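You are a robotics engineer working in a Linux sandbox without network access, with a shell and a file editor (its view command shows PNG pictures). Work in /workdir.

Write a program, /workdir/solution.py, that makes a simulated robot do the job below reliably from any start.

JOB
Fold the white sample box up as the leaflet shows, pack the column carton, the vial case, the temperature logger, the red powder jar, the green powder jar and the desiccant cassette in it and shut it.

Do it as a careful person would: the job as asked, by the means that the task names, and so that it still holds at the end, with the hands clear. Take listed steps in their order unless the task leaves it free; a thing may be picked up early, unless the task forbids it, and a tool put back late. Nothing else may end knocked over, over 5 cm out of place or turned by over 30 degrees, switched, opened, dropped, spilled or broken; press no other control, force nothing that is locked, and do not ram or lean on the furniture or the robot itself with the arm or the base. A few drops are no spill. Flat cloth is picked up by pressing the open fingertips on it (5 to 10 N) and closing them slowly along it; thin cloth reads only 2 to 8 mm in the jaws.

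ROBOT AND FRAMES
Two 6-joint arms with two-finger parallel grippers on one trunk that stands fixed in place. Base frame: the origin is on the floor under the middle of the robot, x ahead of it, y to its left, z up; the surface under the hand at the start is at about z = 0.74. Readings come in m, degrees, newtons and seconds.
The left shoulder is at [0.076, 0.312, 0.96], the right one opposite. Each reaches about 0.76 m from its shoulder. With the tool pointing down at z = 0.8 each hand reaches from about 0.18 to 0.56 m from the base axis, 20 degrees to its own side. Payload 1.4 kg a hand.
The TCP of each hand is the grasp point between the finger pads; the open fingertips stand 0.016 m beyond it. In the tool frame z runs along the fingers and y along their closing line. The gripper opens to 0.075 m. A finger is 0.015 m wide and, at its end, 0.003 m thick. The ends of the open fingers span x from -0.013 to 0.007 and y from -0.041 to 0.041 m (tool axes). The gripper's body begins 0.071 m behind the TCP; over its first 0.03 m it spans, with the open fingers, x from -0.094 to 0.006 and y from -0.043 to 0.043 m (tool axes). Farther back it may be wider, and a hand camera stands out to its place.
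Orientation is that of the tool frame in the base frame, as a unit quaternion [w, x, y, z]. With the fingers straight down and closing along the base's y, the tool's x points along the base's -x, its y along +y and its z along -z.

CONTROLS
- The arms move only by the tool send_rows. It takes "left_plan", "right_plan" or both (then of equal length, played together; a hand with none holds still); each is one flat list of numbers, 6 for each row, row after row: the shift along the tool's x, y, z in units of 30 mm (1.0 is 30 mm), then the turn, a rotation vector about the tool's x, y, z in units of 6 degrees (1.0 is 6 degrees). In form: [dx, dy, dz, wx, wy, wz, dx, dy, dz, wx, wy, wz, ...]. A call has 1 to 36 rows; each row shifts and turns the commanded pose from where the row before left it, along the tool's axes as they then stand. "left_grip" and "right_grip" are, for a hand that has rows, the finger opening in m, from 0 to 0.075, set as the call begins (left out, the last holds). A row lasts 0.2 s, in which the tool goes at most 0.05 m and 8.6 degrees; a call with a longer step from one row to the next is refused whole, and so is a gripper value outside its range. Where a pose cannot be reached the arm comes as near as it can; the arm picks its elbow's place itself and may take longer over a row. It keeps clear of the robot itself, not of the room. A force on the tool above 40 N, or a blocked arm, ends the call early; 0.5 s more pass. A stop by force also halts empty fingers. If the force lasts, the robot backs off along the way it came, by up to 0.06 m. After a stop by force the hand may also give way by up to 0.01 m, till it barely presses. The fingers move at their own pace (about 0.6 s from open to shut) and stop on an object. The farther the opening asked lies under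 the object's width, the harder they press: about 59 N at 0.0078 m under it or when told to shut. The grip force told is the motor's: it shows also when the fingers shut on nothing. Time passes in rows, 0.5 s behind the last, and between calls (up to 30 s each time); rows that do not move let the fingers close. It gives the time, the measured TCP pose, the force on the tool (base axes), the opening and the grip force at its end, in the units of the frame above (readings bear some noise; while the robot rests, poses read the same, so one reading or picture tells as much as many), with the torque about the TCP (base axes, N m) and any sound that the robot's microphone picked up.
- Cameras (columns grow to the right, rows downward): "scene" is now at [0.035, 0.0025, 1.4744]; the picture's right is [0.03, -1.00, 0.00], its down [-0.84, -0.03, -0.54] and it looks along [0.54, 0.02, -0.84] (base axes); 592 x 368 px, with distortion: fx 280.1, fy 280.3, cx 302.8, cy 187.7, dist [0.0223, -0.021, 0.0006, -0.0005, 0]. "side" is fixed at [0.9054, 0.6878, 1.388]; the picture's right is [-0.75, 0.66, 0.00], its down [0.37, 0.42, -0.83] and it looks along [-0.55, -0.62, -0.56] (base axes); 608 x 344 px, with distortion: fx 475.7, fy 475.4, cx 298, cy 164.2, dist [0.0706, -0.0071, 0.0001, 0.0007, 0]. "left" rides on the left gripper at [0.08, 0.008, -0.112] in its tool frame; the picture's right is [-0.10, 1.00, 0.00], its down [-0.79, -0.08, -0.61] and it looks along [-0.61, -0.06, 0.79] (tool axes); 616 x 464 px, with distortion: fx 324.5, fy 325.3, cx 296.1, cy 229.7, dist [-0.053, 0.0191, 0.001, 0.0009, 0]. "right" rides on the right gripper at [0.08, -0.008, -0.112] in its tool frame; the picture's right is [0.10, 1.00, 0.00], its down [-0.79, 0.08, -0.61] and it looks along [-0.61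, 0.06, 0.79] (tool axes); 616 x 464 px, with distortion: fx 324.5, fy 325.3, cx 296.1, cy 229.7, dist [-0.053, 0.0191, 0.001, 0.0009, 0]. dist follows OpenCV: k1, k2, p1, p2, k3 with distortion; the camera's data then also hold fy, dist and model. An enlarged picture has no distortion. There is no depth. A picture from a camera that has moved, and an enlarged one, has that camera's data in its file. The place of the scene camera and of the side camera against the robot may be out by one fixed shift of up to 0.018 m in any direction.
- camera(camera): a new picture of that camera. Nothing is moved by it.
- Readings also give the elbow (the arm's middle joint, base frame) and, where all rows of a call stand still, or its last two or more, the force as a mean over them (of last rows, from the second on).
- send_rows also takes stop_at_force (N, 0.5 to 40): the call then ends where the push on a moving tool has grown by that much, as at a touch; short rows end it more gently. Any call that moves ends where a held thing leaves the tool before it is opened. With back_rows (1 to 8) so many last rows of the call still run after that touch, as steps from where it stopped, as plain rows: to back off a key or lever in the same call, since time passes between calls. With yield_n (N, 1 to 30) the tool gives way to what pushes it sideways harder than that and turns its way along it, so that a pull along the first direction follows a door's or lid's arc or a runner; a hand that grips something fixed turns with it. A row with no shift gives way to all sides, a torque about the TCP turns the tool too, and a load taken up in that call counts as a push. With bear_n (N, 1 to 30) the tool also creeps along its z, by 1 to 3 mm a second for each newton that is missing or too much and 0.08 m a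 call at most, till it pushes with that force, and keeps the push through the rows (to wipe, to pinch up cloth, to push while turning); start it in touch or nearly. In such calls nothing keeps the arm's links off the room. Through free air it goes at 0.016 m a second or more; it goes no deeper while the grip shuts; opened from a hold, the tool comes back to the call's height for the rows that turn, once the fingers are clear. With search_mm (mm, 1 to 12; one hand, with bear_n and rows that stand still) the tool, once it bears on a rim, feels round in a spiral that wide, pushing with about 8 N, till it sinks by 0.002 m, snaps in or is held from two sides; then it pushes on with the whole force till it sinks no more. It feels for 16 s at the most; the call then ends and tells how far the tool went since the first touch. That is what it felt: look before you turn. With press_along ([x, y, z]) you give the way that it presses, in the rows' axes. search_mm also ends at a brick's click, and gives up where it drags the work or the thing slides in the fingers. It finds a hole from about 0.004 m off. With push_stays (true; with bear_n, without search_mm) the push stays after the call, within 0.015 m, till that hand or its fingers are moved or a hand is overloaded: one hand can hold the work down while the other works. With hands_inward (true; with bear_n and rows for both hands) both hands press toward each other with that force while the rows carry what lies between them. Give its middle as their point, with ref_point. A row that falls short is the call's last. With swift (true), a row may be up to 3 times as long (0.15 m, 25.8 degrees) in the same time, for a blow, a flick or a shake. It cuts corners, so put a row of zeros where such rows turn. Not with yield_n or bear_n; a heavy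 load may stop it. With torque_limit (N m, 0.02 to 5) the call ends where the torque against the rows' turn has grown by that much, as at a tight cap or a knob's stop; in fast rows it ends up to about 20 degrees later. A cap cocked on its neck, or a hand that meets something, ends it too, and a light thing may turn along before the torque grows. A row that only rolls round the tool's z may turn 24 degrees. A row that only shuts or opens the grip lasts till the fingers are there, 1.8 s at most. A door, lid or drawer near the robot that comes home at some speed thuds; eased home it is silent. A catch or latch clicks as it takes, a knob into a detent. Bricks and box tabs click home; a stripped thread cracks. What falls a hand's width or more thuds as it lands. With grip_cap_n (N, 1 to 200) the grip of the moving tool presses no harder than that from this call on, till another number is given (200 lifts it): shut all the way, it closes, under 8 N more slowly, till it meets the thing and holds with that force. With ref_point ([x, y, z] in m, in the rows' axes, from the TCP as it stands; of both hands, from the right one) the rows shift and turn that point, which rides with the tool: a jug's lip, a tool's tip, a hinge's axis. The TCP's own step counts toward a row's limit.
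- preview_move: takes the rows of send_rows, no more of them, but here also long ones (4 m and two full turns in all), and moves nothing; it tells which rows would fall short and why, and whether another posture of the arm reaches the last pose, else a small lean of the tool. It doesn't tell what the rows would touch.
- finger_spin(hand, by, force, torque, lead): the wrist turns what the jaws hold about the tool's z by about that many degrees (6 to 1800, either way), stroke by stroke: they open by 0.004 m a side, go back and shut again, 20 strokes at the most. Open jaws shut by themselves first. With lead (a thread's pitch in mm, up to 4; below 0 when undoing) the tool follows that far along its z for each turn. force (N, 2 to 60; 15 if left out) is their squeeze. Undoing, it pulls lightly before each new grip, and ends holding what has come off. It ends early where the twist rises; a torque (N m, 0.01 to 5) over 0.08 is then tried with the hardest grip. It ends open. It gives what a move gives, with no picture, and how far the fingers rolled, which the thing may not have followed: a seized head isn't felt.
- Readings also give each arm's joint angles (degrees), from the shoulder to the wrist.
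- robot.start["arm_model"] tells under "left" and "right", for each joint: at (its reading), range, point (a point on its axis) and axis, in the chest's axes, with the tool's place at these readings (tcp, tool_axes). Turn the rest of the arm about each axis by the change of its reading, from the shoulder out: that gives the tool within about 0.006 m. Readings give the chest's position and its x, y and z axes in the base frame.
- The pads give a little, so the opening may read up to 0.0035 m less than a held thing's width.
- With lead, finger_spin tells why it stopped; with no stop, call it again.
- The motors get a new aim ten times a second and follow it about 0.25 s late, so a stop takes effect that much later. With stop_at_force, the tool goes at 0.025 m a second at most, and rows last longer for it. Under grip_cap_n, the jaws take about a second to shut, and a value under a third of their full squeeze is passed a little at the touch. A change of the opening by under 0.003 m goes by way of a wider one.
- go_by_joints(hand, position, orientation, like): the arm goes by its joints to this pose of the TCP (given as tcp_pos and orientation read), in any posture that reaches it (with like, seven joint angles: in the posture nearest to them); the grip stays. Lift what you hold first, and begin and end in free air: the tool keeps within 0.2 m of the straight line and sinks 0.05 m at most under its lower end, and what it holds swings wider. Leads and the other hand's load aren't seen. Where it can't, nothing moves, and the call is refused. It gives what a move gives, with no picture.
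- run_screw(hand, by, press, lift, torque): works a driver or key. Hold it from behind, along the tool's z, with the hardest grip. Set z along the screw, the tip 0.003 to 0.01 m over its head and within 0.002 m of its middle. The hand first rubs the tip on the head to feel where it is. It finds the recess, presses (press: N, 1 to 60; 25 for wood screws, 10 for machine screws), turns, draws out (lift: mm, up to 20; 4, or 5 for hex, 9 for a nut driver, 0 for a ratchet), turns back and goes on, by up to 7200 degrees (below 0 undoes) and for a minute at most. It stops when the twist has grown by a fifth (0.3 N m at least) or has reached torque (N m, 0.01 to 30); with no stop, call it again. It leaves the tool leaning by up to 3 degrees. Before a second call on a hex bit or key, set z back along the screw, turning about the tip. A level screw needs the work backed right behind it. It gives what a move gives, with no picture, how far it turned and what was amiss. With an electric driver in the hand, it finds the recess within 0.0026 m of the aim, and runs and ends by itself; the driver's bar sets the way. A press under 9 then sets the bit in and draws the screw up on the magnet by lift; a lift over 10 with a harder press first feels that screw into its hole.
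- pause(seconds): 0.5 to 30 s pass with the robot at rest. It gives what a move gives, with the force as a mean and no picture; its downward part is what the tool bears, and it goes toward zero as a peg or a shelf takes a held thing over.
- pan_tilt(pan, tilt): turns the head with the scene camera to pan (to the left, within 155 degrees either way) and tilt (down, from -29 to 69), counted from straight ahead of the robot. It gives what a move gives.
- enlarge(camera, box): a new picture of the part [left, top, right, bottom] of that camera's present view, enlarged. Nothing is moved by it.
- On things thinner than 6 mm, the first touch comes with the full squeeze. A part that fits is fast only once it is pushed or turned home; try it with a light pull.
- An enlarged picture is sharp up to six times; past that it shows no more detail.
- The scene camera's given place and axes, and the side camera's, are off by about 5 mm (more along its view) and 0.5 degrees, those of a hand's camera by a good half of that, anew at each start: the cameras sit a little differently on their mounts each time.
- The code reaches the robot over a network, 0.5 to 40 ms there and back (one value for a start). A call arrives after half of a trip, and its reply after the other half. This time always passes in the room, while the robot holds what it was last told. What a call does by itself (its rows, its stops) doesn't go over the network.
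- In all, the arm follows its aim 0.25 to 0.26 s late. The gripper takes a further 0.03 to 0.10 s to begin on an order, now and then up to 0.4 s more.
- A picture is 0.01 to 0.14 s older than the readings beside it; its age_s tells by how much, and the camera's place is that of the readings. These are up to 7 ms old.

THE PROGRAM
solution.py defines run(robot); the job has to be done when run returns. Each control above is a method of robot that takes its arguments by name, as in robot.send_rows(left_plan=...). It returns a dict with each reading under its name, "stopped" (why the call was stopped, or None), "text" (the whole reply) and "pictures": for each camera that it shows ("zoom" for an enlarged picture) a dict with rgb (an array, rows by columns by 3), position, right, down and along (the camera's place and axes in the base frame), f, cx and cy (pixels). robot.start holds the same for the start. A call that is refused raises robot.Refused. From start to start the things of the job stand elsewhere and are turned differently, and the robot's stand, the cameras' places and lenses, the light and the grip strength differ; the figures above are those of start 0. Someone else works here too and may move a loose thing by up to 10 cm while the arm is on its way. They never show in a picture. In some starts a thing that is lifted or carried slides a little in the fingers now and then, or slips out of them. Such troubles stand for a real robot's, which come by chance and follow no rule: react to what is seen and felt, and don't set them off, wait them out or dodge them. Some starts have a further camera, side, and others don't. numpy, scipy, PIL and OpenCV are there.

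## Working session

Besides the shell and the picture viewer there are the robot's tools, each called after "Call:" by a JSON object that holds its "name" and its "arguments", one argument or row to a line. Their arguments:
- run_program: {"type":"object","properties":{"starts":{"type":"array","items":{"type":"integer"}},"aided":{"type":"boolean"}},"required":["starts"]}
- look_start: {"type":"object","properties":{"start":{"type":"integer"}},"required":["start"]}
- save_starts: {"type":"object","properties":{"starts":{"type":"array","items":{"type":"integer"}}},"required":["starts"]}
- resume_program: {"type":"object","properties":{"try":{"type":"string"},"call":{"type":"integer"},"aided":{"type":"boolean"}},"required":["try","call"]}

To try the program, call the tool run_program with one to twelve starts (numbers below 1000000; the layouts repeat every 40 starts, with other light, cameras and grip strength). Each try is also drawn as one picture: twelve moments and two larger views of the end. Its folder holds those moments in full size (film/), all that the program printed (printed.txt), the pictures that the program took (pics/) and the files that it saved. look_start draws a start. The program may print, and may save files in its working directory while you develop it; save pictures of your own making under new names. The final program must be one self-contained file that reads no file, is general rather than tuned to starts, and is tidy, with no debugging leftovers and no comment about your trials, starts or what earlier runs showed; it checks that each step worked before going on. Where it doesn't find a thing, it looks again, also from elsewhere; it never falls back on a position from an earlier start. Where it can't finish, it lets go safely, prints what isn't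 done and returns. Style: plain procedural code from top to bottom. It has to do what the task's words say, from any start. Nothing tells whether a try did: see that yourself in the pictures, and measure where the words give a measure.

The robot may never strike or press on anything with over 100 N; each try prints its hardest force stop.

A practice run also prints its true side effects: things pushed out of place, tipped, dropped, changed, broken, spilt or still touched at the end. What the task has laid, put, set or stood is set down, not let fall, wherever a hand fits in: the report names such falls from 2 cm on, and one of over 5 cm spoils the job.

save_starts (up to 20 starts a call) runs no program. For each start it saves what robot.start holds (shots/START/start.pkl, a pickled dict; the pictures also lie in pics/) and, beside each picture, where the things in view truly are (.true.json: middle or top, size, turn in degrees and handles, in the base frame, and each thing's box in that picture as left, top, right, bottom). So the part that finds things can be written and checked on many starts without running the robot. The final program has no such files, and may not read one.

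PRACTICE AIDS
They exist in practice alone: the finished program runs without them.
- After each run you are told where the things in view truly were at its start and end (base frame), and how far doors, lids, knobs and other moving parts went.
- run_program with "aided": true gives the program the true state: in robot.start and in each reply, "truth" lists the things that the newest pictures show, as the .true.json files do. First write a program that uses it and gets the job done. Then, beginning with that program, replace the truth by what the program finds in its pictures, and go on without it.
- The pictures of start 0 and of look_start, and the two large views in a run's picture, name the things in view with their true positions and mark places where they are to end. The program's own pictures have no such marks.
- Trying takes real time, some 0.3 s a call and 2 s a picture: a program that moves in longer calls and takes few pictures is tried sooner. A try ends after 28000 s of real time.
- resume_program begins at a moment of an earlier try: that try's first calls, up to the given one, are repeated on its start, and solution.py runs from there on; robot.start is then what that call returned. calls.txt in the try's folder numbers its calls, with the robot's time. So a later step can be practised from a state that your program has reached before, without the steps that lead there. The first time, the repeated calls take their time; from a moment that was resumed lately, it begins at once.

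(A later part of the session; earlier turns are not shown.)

```bash
cd /workdir; cat src/a_core.py src/b_move.py
```

```text
import cv2
import numpy as np
from scipy.ndimage import map_coordinates
from scipy.optimize import least_squares
from scipy.spatial.transform import Rotation

# ---------------------------------------------------------------- geometry
# Lengths are in mm and angles in degrees. A pose is a pair (position, rotation matrix).

X, Y, Z = np.eye(3)
DOWN = np.diag([-1.0, 1.0, -1.0])
TABLE = 740.0


def vec(*values):
    return np.array(values, float)


def norm(v):
    return float(np.linalg.norm(v))


def unit(v):
    return np.asarray(v, float) / np.linalg.norm(v)


def sin(deg):
    return np.sin(np.radians(deg))


def cos(deg):
    return np.cos(np.radians(deg))


def atan2(y, x):
    return np.degrees(np.arctan2(y, x))


def turn(rotvec):
    """Rotation matrix of a rotation vector in degrees."""
    return cv2.Rodrigues(np.radians(np.asarray(rotvec, float)))[0]


def rotvec(R):
    return np.degrees(Rotation.from_matrix(R).as_rotvec())


def blend(a, b, t):
    return a[0] + (b[0] - a[0]) * t, a[1] @ turn(rotvec(a[1].T @ b[1]) * t)


# ---------------------------------------------------------------- arm model

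HANDS = ('left', 'right')
MIRROR = {'left': -1, 'right': 1}
ARM_BASE = {'left': vec(60, 300, 960.1), 'right': vec(60, -300, 960.1)}
UPPER_ARM, FOREARM, FOREARM_BEND, WRIST = 264.0, 252.7, 13.75, 74.0
WRIST_TO_TCP = vec(44.5, 0, 166.4)
JOINT_RANGE = np.array([[-148, 173], [-88, 118], [2, 175], [-88, 88], [2, 178], [-118, 118]], float)
JOINT_GIVE = vec(0, 0.04, -0.04, 0.65, 0.35, 0)       # degrees per N m, not seen by the encoders
JOINT_STIFFNESS = vec(75, 75, 75, 11, 11, 11)          # N m per radian
JOINT_LAG = vec(0.15, 0.6, 0.45, 0.2, 0.35, 0.28)     # degrees that friction keeps a joint short of its aim


def chain(hand, q):
    """The tool's pose, and a point and the axis of each joint."""
    s = MIRROR[hand]
    R1 = turn(Z * s * q[0])
    shoulder = ARM_BASE[hand] + R1 @ X * 20
    elbow = shoulder + R1 @ vec(sin(q[1]), 0, cos(q[1])) * UPPER_ARM
    slope = q[1] + q[2] - FOREARM_BEND
    knuckle = elbow + R1 @ vec(sin(slope), 0, cos(slope)) * FOREARM
    R4 = R1 @ turn(Y * (q[1] + q[2] + q[3]))
    wrist = knuckle + R4 @ Z * WRIST
    R5 = R4 @ turn(X * s * (q[4] - 90))
    R = R5 @ turn(Z * s * q[5])
    points = np.array([ARM_BASE[hand], shoulder, elbow, knuckle, wrist, wrist])
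    axes = np.array([s * Z, R1 @ Y, R1 @ Y, R1 @ Y, s * R4 @ X, s * R5 @ Z])
    return (wrist + R @ WRIST_TO_TCP, R), points, axes


def forward(hand, q):
    return chain(hand, q)[0]


def inverse(hand, pose):
    """Joint angles for a pose, and the margin left to the joints' ends and to the full stretch."""
    p, R = pose
    s = MIRROR[hand]
    w = p - R @ WRIST_TO_TCP - ARM_BASE[hand]
    swing = atan2(w[1], w[0])
    M = turn(-Z * swing) @ R
    pitch = atan2(M[0, 2], M[2, 2]) % 360
    side = -np.degrees(np.arcsin(np.clip(M[1, 2], -1, 1)))
    N = (turn(Y * pitch) @ turn(X * side)).T @ M
    out = np.hypot(w[0], w[1]) - 20 - WRIST * sin(pitch)
    up = w[2] - WRIST * cos(pitch)
    span = np.hypot(out, up)
    bend = np.degrees(np.arccos(np.clip((span ** 2 - UPPER_ARM ** 2 - FOREARM ** 2) / (2 * UPPER_ARM * FOREARM), -1, 1)))
    q2 = atan2(out, up) - atan2(FOREARM * sin(bend), UPPER_ARM + FOREARM * cos(bend))
    q3 = bend + FOREARM_BEND
    q = vec(s * swing, q2, q3, pitch - q2 - q3, 90 + s * side, s * atan2(N[1, 0], N[0, 0]))
    return q, min(np.min(q - JOINT_RANGE[:, 0]), np.min(JOINT_RANGE[:, 1] - q), UPPER_ARM + FOREARM - span)


def sag(hand, q):
    """How far the arm's own weight bends each joint beyond its reading."""
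    (p, R), points, axes = chain(hand, q)
    masses = vec(0, 1.25, 0.85, 0.46, 0.35, 0.75)
    middles = np.vstack([(points[:4] + points[1:5]) / 2, points[4], points[4] + R @ vec(5, 0, 80)])
    torque = [np.cross(masses[j:] @ (middles[j:] - points[j]), -0.00981 * Z) @ axes[j] for j in range(6)]
    return JOINT_GIVE * torque


# ---------------------------------------------------------------- moving

class Trouble(Exception):
    """A step can't be done."""


TIP = vec(0, 0, 16)
PLATE = vec(-200, -450, 835), vec(164, 450, 880)      # the robot's base plate
state = {}      # what the program knows of the robot and of the box


def reading(hand):
    reply = state['reply']
    w, x, y, z = reply[hand + '_orientation']
    return np.array(reply[hand + '_tcp_pos']) * 1000, Rotation.from_quat([x, y, z, w]).as_matrix()


def to_true(hand, pose):
    q = inverse(hand, pose)[0]
    p, R = forward(hand, q + state['offsets'][hand] + sag(hand, q))
    return p + state['base_error'][hand], R


def to_read(hand, pose):
    q = inverse(hand, (pose[0] - state['base_error'][hand], pose[1]))[0] - state['offsets'][hand]
    return forward(hand, q - sag(hand, q))


def effort(hand):
    """The torque that each joint exerts beyond its friction."""
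    lag = inverse(hand, state['command'][hand])[0] - inverse(hand, reading(hand))[0]
    return np.radians(lag - np.clip(lag, -JOINT_LAG, JOINT_LAG)) * JOINT_STIFFNESS


def where(hand):
    """Where the tool truly is."""
    return to_true(hand, forward(hand, inverse(hand, reading(hand))[0] - JOINT_GIVE * effort(hand)))


def aim(hand):
    """Where the tool has been told to be."""
    return to_true(hand, state['command'][hand])


def opening(hand):
    return state['reply'][hand + '_opening'] * 1000


def force(hand):
    return np.array(state['reply'][hand + '_ft_force'])


def reachable(hand, poses, margin=3):
    return all(min(inverse(hand, pose)[1], inverse(hand, to_read(hand, pose))[1]) > margin for pose in poses)


def arm_spheres(hand, pose, width):
    """Spheres (x, y, z, radius) that cover a hand and its arm."""
    (p, R), joints, axes = chain(hand, inverse(hand, pose)[0])
    wide = max(width / 2 + 26, 46) - 25
    own = [(x, s * y, z, r) for s in (-1, 1) for x, y, z, r in ((-3, width / 2 + 2, 6, 12), (-20, width / 2 + 3, -35, 26), (-69, wide, -82, 27), (-18, wide, -82, 27))]
    own = np.array(own + [(-44.5, 0, -130, 45)])
    links = [a + (b - a) * t for a, b, count in zip(joints[1:4], joints[2:5], (5, 6, 2)) for t in np.arange(1, count + 1) / count]
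    links.append(joints[4] - axes[4] * MIRROR[hand] * 55)
    return np.vstack([np.column_stack([p + own[:, :3] @ R.T, own[:, 3]]), np.column_stack([links, np.full(len(links), 42)])])


def clearance(hand, pose, width, other=None):
    """The gap between an arm and the rest of the robot. `other` is the other hand's pose, if it is to be elsewhere."""
    own = arm_spheres(hand, pose, width)
    name = HANDS[1 - HANDS.index(hand)]
    theirs = arm_spheres(name, where(name) if other is None else other, opening(name))
    arms = np.linalg.norm(own[:, None, :3] - theirs[:, :3], axis=2) - own[:, None, 3] - theirs[:, 3]
    plate = np.linalg.norm(own[:, :3] - np.clip(own[:, :3], *PLATE), axis=1) - own[:, 3]
    return min(arms.min(), plate.min())


def room(hand, poses, width=75, other=None):
    """The least margin along some poses: to the joints' ends, to the full stretch and to the robot itself."""
    return min(min(inverse(hand, pose)[1], inverse(hand, to_read(hand, pose))[1], clearance(hand, pose, width, other)) for pose in poses)


def first_fit(options, margin, enough=15):
    """The first option whose margin is enough, or else the one with the most."""
    best = None
    for option in options:
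        value = margin(option)
        if best is None or value > best[0]:
            best = value, option
        if value >= enough:
            break
    return best[1]


def send(plans, grips=None, batch=36, **options):
    """Play lists of poses (as the motors read them), one list for each hand. False if the move was cut short."""
    count = max(len(plan) for plan in plans.values())
    for first in range(0, count, batch):
        args = {hand + '_grip': float(np.clip(width, 0, 75)) / 1000 for hand, width in (grips or {}).items() if width is not None}
        for hand, plan in plans.items():
            rows = []
            for i in range(first, min(first + batch, count)):
                (p0, R0), (p1, R1) = state['command'][hand], plan[min(i, len(plan) - 1)]
                rows += list(R0.T @ (p1 - p0) / 30) + list(rotvec(R0.T @ R1) / 6)
                state['command'][hand] = p1, R1
            args[hand + '_plan'] = [float(value) for value in rows]
        reply = state['reply'] = state['robot'].send_rows(**args, **options)
        if reply['stopped'] or 'out of reach' in reply['text']:
            for hand in plans:
                state['command'][hand] = reading(hand)
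                state['push'][hand] = np.zeros(6)
                state['lost'][hand] = True
            return False
    return True


def plan(hand, poses, step=40, swivel=7.5):
    """Cut a way through true poses into rows of at most `step` mm and `swivel` degrees."""
    rows, last = [], aim(hand)
    for pose in poses:
        count = max(1, int(np.ceil(max(norm(pose[0] - last[0]) / step, norm(rotvec(last[1].T @ pose[1])) / swivel) - 1e-6)))
        rows += [to_read(hand, blend(last, pose, (i + 1) / count)) for i in range(count)]
        last = pose
    return rows


def move(hand, *poses, step=40, swivel=7.5, grip=None, rest=0, **options):
    rows = plan(hand, poses, step, swivel)
    return send({hand: rows + rows[-1:] * rest}, {hand: grip}, **options)


def shift(hand, by, **options):
    p, R = aim(hand)
    return move(hand, (p + by, R), **options)


def set_grip(hand, width, rows=3, **options):
    return send({hand: [state['command'][hand]] * rows}, {hand: width}, **options)


def regain(hand):
    """After a move that was cut short, give the arm an absolute aim again."""
    if state['lost'][hand]:
        reply = state['reply']
        state['command'][hand] = reading(hand)
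        try:
            state['reply'] = state['robot'].go_by_joints(hand=hand, position=reply[hand + '_tcp_pos'],
                                                         orientation=reply[hand + '_orientation'], like=reply[hand + '_joint angles'])
            state['lost'][hand] = False
        except state['robot'].Refused:
            pass


def by_joints(hand, pose):
    """Poses on the way to a pose, evenly spaced in the joints."""
    q0, q1 = inverse(hand, aim(hand))[0], inverse(hand, pose)[0]
    return [forward(hand, q0 + (q1 - q0) * t) for t in (0.25, 0.5, 0.75)] + [pose]


def swing(hand, pose, **options):
    regain(hand)
    return move(hand, *by_joints(hand, pose), **options)


def arrive(hand, *poses, step=40, swivel=7.5, grip=None, within=1.2, tries=3):
    """Move through free air and end exactly at the last pose, leading each joint by its friction."""
    rows = plan(hand, poses, step, swivel)
    goal = inverse(hand, rows[-1])[0]
    now = inverse(hand, reading(hand))[0]
    lead = np.zeros(6)
    for row in rows:
        q = inverse(hand, row)[0]
        lead = np.where(np.abs(q - now) > 0.15, np.sign(q - now) * JOINT_LAG, lead)
        now = np.where(np.abs(q - now) > 0.15, q, now)
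    if not send({hand: rows + [forward(hand, goal + lead)] * 2}, {hand: grip}):
        return False
    for _ in range(tries):
        p, R = where(hand)
        if norm(p - poses[-1][0]) < within and norm(rotvec(R.T @ poses[-1][1])) < within / 2:
            break
        miss = goal - inverse(hand, reading(hand))[0]
        lead = np.where(np.abs(miss) < 0.1, lead, np.where(miss * lead > 0, lead + miss * 0.8, np.sign(miss) * JOINT_LAG * 0.7))
        if not send({hand: [forward(hand, goal + lead)] * 2}):
            return False
    return True


def wrench(R, push, point=TIP, torque=(0, 0, 0)):
    """A push (N) at a point of the tool, as a force and a torque (N m) about the TCP."""
    return np.concatenate([push, np.cross(R @ point / 1000, push) + torque])


def loaded(hand, pose, load):
    """The aim that makes the soft arm, held up at this pose, exert a wrench."""
    q = inverse(hand, pose)[0]
    (p, R), points, axes = chain(hand, q)
    torque = np.sum(axes * (np.cross((p - points) / 1000, load[:3]) + load[3:]), 1)
    return forward(hand, q + np.degrees(torque / JOINT_STIFFNESS) + JOINT_GIVE * torque)


def glide_rows(hand, poses, pushes=None, step=4, swivel=4):
    """Rows that follow poses closely and push on the way as given; each joint is led by its friction."""
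    pushes = np.atleast_2d(np.zeros(3) if pushes is None else np.asarray(pushes, float))
    pushes = [push if len(push) == 6 else wrench(pose[1], push) for pose, push in zip(poses, np.broadcast_to(pushes, (len(poses), pushes.shape[1])))]
    last, before, rows = where(hand), state['push'][hand], []
    lead = np.clip(inverse(hand, state['command'][hand])[0] - inverse(hand, reading(hand))[0], -JOINT_LAG, JOINT_LAG) * (norm(before) == 0)
    q = inverse(hand, last)[0]
    for pose, push in zip(poses, pushes):
        need = max(norm(pose[0] - last[0]) / step, norm(rotvec(last[1].T @ pose[1])) / swivel, norm(push - before) / 4)
        count = max(1, int(np.ceil(need - 1e-6)))
        for i in range(1, count + 1):
            here = blend(last, pose, i / count)
            change = inverse(hand, here)[0] - q
            q = q + change
            lead = np.clip(lead + 4 * change, -JOINT_LAG, JOINT_LAG)
            bearing = loaded(hand, here, before + (push - before) * i / count)
            rows.append(forward(hand, inverse(hand, bearing)[0] + lead))
        last, before = pose, push
    state['push'][hand] = np.array(before)
    return plan(hand, rows, step=max(step, 20) + 10)


def glide(hand, poses, pushes=None, step=4, swivel=4, grip=None, rest=1, **options):
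    rows = glide_rows(hand, poses, pushes, step, swivel)
    return send({hand: rows + rows[-1:] * rest}, {hand: grip}, **options)


def exerted(hand, point=TIP):
    """The force that a point of the tool exerts, from how far the soft joints trail their aim."""
    (p, R), points, axes = chain(hand, inverse(hand, where(hand))[0])
    weights = 1 / (np.radians(JOINT_LAG) * JOINT_STIFFNESS + 0.02)
    return np.linalg.lstsq(np.cross(axes, (p + R @ point - points) / 1000) * weights[:, None], effort(hand) * weights, rcond=None)[0]


def park_pose(hand):
    return vec(130, -540 * MIRROR[hand], 1000), turn(-Z * 60 * MIRROR[hand]) @ DOWN


def park(*hands):
    """Swing hands out of the scene camera's view."""
    for hand in hands:
        regain(hand)
    send({hand: plan(hand, by_joints(hand, park_pose(hand))) for hand in hands})


def begin(robot):
    start = robot.start
    state.update(robot=robot, reply=start, offsets={}, base_error={}, mount={}, mount_error={}, command={}, push={}, lost={})
    for hand in HANDS:
        state['command'][hand] = p, _ = reading(hand)
        state['lost'][hand] = False
        state['push'][hand] = np.zeros(6)
        state['offsets'][hand] = np.zeros(6)
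        state['base_error'][hand] = np.zeros(3)
        state['mount_error'][hand] = np.zeros(6)
        R = Rotation.from_matrix(np.array(start['arm_model'][hand]['tool_axes']).T).as_matrix()
        at, axes = given_pose(start['pictures'][hand])
        state['mount'][hand] = R.T @ (at - p), R.T @ axes
    state['scene_error'] = np.zeros(6)
```

```bash
cd /workdir; cat src/c_cam.py src/d_blank.py src/e_box.py
```

```text
# ---------------------------------------------------------------- cameras
# A view is a dict with a picture, its lens and the camera's true pose (columns: right, down, along).

def given_pose(picture):
    axes = np.array([picture['right'], picture['down'], picture['along']], float).T
    return np.array(picture['position']) * 1000, Rotation.from_matrix(axes).as_matrix()


def compose(a, b):
    return a[0] + a[1] @ b[0], a[1] @ b[1]


def invert(a):
    return -a[1].T @ a[0], a[1].T


def nudged(pose, change):
    """A pose shifted and turned along its own axes."""
    return compose(pose, (change[:3], turn(change[3:])))


def difference(a, b):
    """The change that takes pose a to pose b."""
    p, R = compose(invert(a), b)
    return np.concatenate([p, rotvec(R)])


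def make_view(picture, pose):
    rgb = np.asarray(picture['rgb'])
    dist = picture.get('dist')
    return dict(rgb=rgb, gray=cv2.GaussianBlur(rgb.astype(np.float32).mean(2), (0, 0), 0.7), pose=pose,
                f=vec(picture['f'], picture.get('fy') or picture['f']), centre=vec(picture['cx'], picture['cy']),
                dist=np.zeros(5) if dist is None else np.asarray(dist, float))


def hand_camera_pose(hand, tool, error=None):
    return nudged(compose(tool, state['mount'][hand]), state['mount_error'][hand] if error is None else error)


def hand_view(hand):
    picture = state['robot'].camera(camera=hand)['pictures'][hand]
    read = compose(given_pose(picture), invert(state['mount'][hand]))
    view = make_view(picture, hand_camera_pose(hand, to_true(hand, read)))
    view.update(hand=hand, read=read)
    return view


def scene_view(points=None):
    """The scene camera's picture, enlarged round some points if they are given."""
    if points is None:
        picture = state['robot'].camera(camera='scene')['pictures']['scene']
        view = state['scene'] = make_view(picture, nudged(given_pose(picture), state['scene_error']))
    else:
        height, width = state['scene']['gray'].shape
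        pixels = project(state['scene'], points)
        low, high = pixels.min(0), pixels.max(0)
        half = np.minimum(max(high[0] - low[0], (high[1] - low[1]) * width / height) / 2 * vec(1, height / width), vec(width, height) / 2)
        middle = np.clip((low + high) / 2, half, vec(width, height) - half)
        box = [int(v) for v in np.concatenate([middle - half, middle + half])]
        picture = state['robot'].enlarge(camera='scene', box=box)['pictures']['zoom']
        view = make_view(picture, nudged(given_pose(picture), state['scene_error']))
    view['given'] = given_pose(picture)
    return view


def project(view, points, pose=None):
    at, axes = view['pose'] if pose is None else pose
    local = (np.asarray(points, float) - at) @ axes
    depth = np.maximum(local[..., 2], 10)
    x, y = np.clip(local[..., 0] / depth, -3, 3), np.clip(local[..., 1] / depth, -3, 3)
    k1, k2, p1, p2, k3 = view['dist']
    r2 = np.minimum(x * x + y * y, 2.5)
    gain = 1 + r2 * (k1 + r2 * (k2 + r2 * k3))
    bent = np.stack([x * gain + 2 * p1 * x * y + p2 * (r2 + 2 * x * x), y * gain + p1 * (r2 + 2 * y * y) + 2 * p2 * x * y], -1)
    return view['centre'] + view['f'] * bent


def overhead(view, image, corner, shape, size, height):
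    """An image of the view laid flat on the level plane at `height`: rows run along x, columns along y."""
    rows, columns = np.mgrid[:shape[0], :shape[1]]
    points = np.stack([corner[0] + rows * size, corner[1] + columns * size, np.full(shape, height)], -1)
    pixels = project(view, points).astype(np.float32)
    limit = vec(image.shape[1], image.shape[0]) - 2
    seen = np.all((pixels > 1) & (pixels < limit), -1) & ((points - view['pose'][0]) @ view['pose'][1][:, 2] > 30)
    return cv2.remap(image, pixels[..., 0], pixels[..., 1], cv2.INTER_LINEAR, borderMode=cv2.BORDER_REPLICATE), seen


# ---------------------------------------------------------------- the flat blank
# Box frame: the origin is on the table under the middle of the bottom, +y points to the front wall.

CARD = 2.6
OUTLINE = [[(0, 186.7), (39, 186.7)], [(40, 189.7), (72, 189.7)], [(73, 186.7), (96.2, 186.7), (99.1, 141.4)],
           [(105, 142.2), (138.1, 142.2), (148.1, 122.1), (148.1, 85)], [(150, 84.6), (150, -84.6)],
           [(148.1, -85), (148.1, -121), (138, -140.9), (105, -140.9)],
           [(109.2, -146.1), (125, -163.2), (137.4, -186.6), (137.4, -278.3), (98.1, -293.8)],
           [(92.1, -302.2), (80.8, -340.4), (0, -340.4)]]


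def box_pose(place):
    """The box frame for a place (x, y, turn)."""
    return vec(place[0], place[1], TABLE), turn(Z * place[2])


def outline_points(step):
    """Points on the top edge of the flat blank, and the outward normals there."""
    points, normals = [], []
    for line in OUTLINE:
        for a, b in zip(np.array(line[:-1], float), np.array(line[1:], float)):
            along = unit(b - a)
            for s in np.arange(3, norm(b - a) - 2, step):
                for side in (1, -1):
                    x, y = a + along * s
                    points.append((side * x, y, CARD))
                    normals.append((-side * along[1], along[0], 0))
    return np.array(points), np.array(normals)


def match_blank(view, middle, spread, turns, size):
    """The place of the flat blank that best fits a picture's edges, and the share of its outline that was found."""
    points, normals = outline_points(size)
    pad = int(380 / size)
    count = np.ceil(np.asarray(spread) / size).astype(int)
    corner = np.asarray(middle[:2], float) - (count + pad) * size
    flat, seen = overhead(view, view['gray'], corner, tuple(2 * (count + pad) + 1), size, TABLE + CARD)
    flat = cv2.GaussianBlur(np.log(np.maximum(flat, 70)), (0, 0), 1.2)
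    slope = np.stack(np.gradient(flat), -1)
    slope *= (cv2.erode(seen.astype(np.uint8), np.ones((7, 7))) / (np.linalg.norm(slope, axis=-1) + 0.02))[..., None]
    best = (-1, None)
    for angle in turns:
        R = turn(Z * angle)
        score = np.zeros(2 * count + 1, np.float32)
        for (i, j), normal in zip(np.round(points @ R.T / size)[:, :2].astype(int) + pad, (normals @ R.T)[:, :2]):
            score -= slope[i:i + score.shape[0], j:j + score.shape[1]] @ normal
        peak = np.unravel_index(np.argmax(score), score.shape)
        if score[peak] > best[0]:
            best = score[peak], vec(*(corner + (np.array(peak) + pad) * size), angle)
    return best[1], best[0] / len(points)


def outline_edges(view, pose, points, normals, reach):
    """Where the picture steps from card to table near the projected outline."""
    pixels = project(view, points, pose)
    along = project(view, points + np.cross(normals, Z), pose) - pixels
    across = np.stack([along[:, 1], -along[:, 0]], 1) / (np.linalg.norm(along, axis=1)[:, None] + 1e-9)
    across *= np.sign(np.sum(across * (project(view, points + normals, pose) - pixels), 1))[:, None]
    steps = np.arange(-reach - 3, reach + 3.01, 0.5)
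    probes = pixels[:, None] + steps[None, :, None] * across[:, None]
    levels = map_coordinates(view['gray'], [probes[..., 1], probes[..., 0]], order=1, mode='nearest')
    drop = levels[:, :-2] - levels[:, 2:]
    drop[:, :6] = drop[:, -6:] = 0
    i, k = np.arange(len(points)), np.clip(np.argmax(drop, 1), 6, drop.shape[1] - 7)
    a, b, c = drop[i, k - 1], drop[i, k], drop[i, k + 1]
    offset = steps[k + 1] + 0.5 * np.clip(0.5 * (a - c) / np.minimum(a - 2 * b + c, -1e-6), -1, 1)
    inside, outside = levels[i, k - 4], levels[i, k + 7]
    found = np.all((pixels > 4) & (pixels < np.array(view['gray'].shape[::-1]) - 5), 1) & ((points - pose[0]) @ pose[1][:, 2] > 50)
    found &= (b > 0.04 * inside) & (outside > 0.4 * inside) & (inside > 110)
    return pixels + offset[:, None] * across, across, found


def sight_blank(view, place, reaches=(12, 8, 5, 3, 2)):
    """The camera's pose in the box frame from the blank's outline, its information matrix, and the count of fitting points."""
    points, normals = outline_points(4)
    first = compose(invert(box_pose(place)), view['pose'])
    prior = np.diag(1 / vec(20, 20, 20, 4, 4, 4) ** 2)
    change = np.zeros(6)
    for reach in np.repeat(reaches, 2):
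        edges, across, found = outline_edges(view, nudged(first, change), points, normals, reach)
        scale = max(reach / 4, 0.5)

        def miss(x):
            return np.sum((project(view, points[found], nudged(first, x)) - edges[found]) * across[found], 1)

        for _ in range(4):
            r = miss(change)
            J = np.stack([(miss(change + e * 0.01) - r) / 0.01 for e in np.eye(6)], 1)
            weight = 1 / (1 + (r / scale) ** 2) ** 2 / scale ** 2
            information = J.T @ (J * weight[:, None]) + prior
            change = change - np.linalg.solve(information, J.T @ (weight * r) + prior @ change)
    return nudged(first, change), information, int(np.sum(np.abs(r) < 1))


def find_blank():
    """Look for the blank with the scene camera."""
    for head in ((-12, 60), (-30, 55), (10, 55)):
        state['reply'] = state['robot'].pan_tilt(pan=head[0], tilt=head[1])
        place, share = match_blank(scene_view(), (430, -170), (220, 300), range(-60, 61, 3), 5)
        if share > 0.3:
            return place
    raise Trouble('the flat box was not found')


def blank_corners(place):
    p, R = box_pose(place)
    return p + np.array([(x, y, 0) for x in (-170, 170) for y in (210, -360)]) @ R.T


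def adjust(sightings, place):
    """Fit the arms' errors, the hand cameras' mounts and the blank's place to sightings of the blank."""
    spread = np.concatenate([vec(1.2, 0.8, 0.8, 2, 2, 3.5), vec(2, 2, 4, 0.4, 0.4, 0.3), vec(4, 4, 4)] * 2 + [vec(25, 25, 3)])
    usual = {hand: inverse(hand, (vec(400, -250 * MIRROR[hand], 830), DOWN))[0] for hand in HANDS}
    joints = [inverse(view['hand'], view['read'])[0] for view, _, _ in sightings]
    joints = [q + sag(sighting[0]['hand'], q) for q, sighting in zip(joints, sightings)]
    roots = [np.linalg.cholesky(np.linalg.inv(np.linalg.inv(information) * 2 + np.diag(vec(0.5, 0.5, 0.5, 0.12, 0.12, 0.12) ** 2))).T
             for _, _, information in sightings]

    def unpack(x):
        return {hand: (own[:6], own[6:12], own[12:] + forward(hand, usual[hand])[0] - forward(hand, usual[hand] + own[:6])[0])
                for hand, own in zip(HANDS, (x[:15], x[15:30]))}

    def misses(x):
        errors, out = unpack(x), []
        for (view, seen, _), q, root in zip(sightings, joints, roots):
            offsets, mount, base = errors[view['hand']]
            p, R = forward(view['hand'], q + offsets)
            camera = hand_camera_pose(view['hand'], (p + base, R), mount)
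            out.append(root @ difference(seen, compose(invert(box_pose(place + x[30:])), camera)))
        return np.concatenate(out + [x / spread])

    fit = least_squares(misses, np.zeros(33), loss='soft_l1', f_scale=2, x_scale=spread, xtol=1e-4, ftol=1e-4)
    for hand, errors in unpack(fit.x).items():
        state['offsets'][hand], state['mount_error'][hand], state['base_error'][hand] = errors
    return place + fit.x[30:], np.linalg.norm(fit.fun[:-33].reshape(-1, 6), axis=1)


def looking_pose(hand, target, R, distance):
    """The tool's pose, turned as R, whose camera sees the target above the fingertips."""
    return target - R @ unit(vec(-0.3, 0, 0.95)) * distance - R @ state['mount'][hand][0], R


def survey(place):
    """Pictures of the blank from several postures of each arm."""
    postures = {'right': [(-25, -10, -60, 0, -170), (-5, 15, 20, -40, -120), (5, -15, -70, 20, -110), (0, -35, 0, 70, -60), (30, 0, 0, 0, 40),
                          (25, -20, 60, 20, 90), (0, -10, 80, 30, 110)],
                'left': [(-15, -10, -120, -10, 100), (-30, -5, -85, 0, 20), (-50, -10, -100, 0, 0), (-20, -25, -30, 40, 90), (-45, 10, -20, -20, 80),
                         (-35, -20, 10, 40, 70)]}
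    views = []
    p, B = box_pose(place)
    for hand in ('right', 'left'):
        for lean_x, lean_y, spin, x, y in postures[hand]:
            R = turn(X * lean_x) @ turn(Y * lean_y) @ turn(Z * spin) @ DOWN
            pose = looking_pose(hand, p + B @ vec(x, y, 0), R, 290)
            pose[0][0] = max(pose[0][0], 290)
            pose[0][2] = max(pose[0][2], TABLE + 100)
            toward = unit((ARM_BASE[hand] - pose[0]) * vec(1, 1, 0))
            options = [(pose[0] + toward * back, R) for back in range(0, 121, 20)]
            pose = next((option for option in options if reachable(hand, [option], 6)), None)
            if pose is not None and swing(hand, pose, rest=2, grip=75):
                views.append(hand_view(hand))
        park(hand)
    return views


def sighting(view, place, spread):
    """Find the blank's outline in a hand camera's picture, up to `spread` mm from where it is expected."""
    view['pose'] = hand_camera_pose(view['hand'], to_true(view['hand'], view['read']))
    turns = 2 * np.arange(-(spread // 10), spread // 10 + 1)
    rough, _ = match_blank(view, place, (spread, spread), place[2] + turns, 3)
    seen, information, count = sight_blank(view, rough)
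    return (view, seen, information), count


def calibrate(views, guess):
    """Learn the true errors of the arms and of their cameras. Gives the blank's place and the sightings that agree."""
    place, sightings = guess, []
    for hand in ('right', 'left'):
        own = [view for view in views if view['hand'] == hand]
        first = sorted((sighting(view, place, 60) for view in own), key=lambda found: -found[1])
        sightings += [found for found, count in first[:3] if count > 100]
        if sightings:
            place, _ = adjust(sightings, guess)
    for limit in (12, 6):
        sightings = [found for found, count in (sighting(view, place, 20) for view in views) if count > 80]
        if not sightings:
            break
        place, misses = adjust(sightings, guess)
        sightings = [found for found, miss in zip(sightings, misses) if miss < limit]
    if sightings:
        place, _ = adjust(sightings, guess)
    return place, sightings


# ---------------------------------------------------------------- the box as hinged panels

SIDES = {'near': -1, 'far': 1}


def both_halves(half):
    return half + [(-x, y) for x, y in half[::-1]]


def panel_table():
    """For each panel: its parent, a point of its crease, the way outward from it, and its outline in the flat blank."""
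    panels = {'bottom': (None, (0, 0), (0, 1), both_halves([(101.5, -86.6), (101.5, 86.6)])),
              'front wall': ('bottom', (0, 86.6), (0, 1), both_halves([(103, 86.6), (103, 134.6)])),
              'wall top': ('front wall', (0, 134.6), (0, 1), both_halves([(103, 134.6), (99.1, 141.4)])),
              'inner wall': ('wall top', (0, 141.4), (0, 1),
                             both_halves([(99.1, 141.4), (96.2, 186.7), (73, 186.7), (72, 189.7), (40, 189.7), (39, 186.7)])),
              'back wall': ('bottom', (0, -86.6), (0, -1), both_halves([(103, -86.6), (103, -135.1)])),
              'lid': ('back wall', (0, -135.1), (0, -1), both_halves([(98.2, -135.1), (98.2, -297.4)])),
              'lid flap': ('lid', (0, -297.4), (0, -1), both_halves([(92.1, -297.4), (92.1, -302.2), (80.8, -340.4)]))}
    for side, s in SIDES.items():
        for name, parent, crease, out, outline in (
                ('wall', 'bottom', (101.5, 0), (1, 0), [(101.5, -83.1), (150, -83.1), (150, 83.1), (101.5, 83.1)]),
                ('front ear', side + ' wall', (126.5, 83.1), (0, 1), [(105, 83.1), (148.1, 83.1), (148.1, 122.1), (138.1, 142.2), (105, 142.2)]),
                ('back ear', side + ' wall', (126.5, -83.1), (0, -1), [(105, -83.1), (148.1, -83.1), (148.1, -121), (138, -140.9), (105, -140.9)]),
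                ('wing', 'lid', (98.2, -232), (1, 0), [(98.2, -143), (109.2, -146.1), (125, -163.2), (137.4, -186.6), (137.4, -278.3), (98.2, -293.8)])):
            panels[side + ' ' + name] = parent, (s * crease[0], crease[1]), (s * out[0], out[1]), [(s * x, y) for x, y in outline]
    return {name: (parent, vec(*crease, CARD / 2), vec(*out, 0), np.array([(x, y, CARD / 2) for x, y in outline]))
            for name, (parent, crease, out, outline) in panels.items()}


PANELS = panel_table()


def panel_pose(name, place=None, angles=None):
    """The pose that takes a panel's points in the flat blank to where they are now."""
    parent, crease, out, _ = PANELS[name]
    if parent is None:
        return box_pose(state['place'] if place is None else place)
    R = turn(np.cross(out, Z) * (state['angles'] if angles is None else angles)[name])
    return compose(panel_pose(parent, place, angles), (crease - R @ crease, R))


def on_box(*point):
    p, B = box_pose(state['place'])
    return p + B @ vec(*point)


def box_axes():
    return box_pose(state['place'])[1]
```

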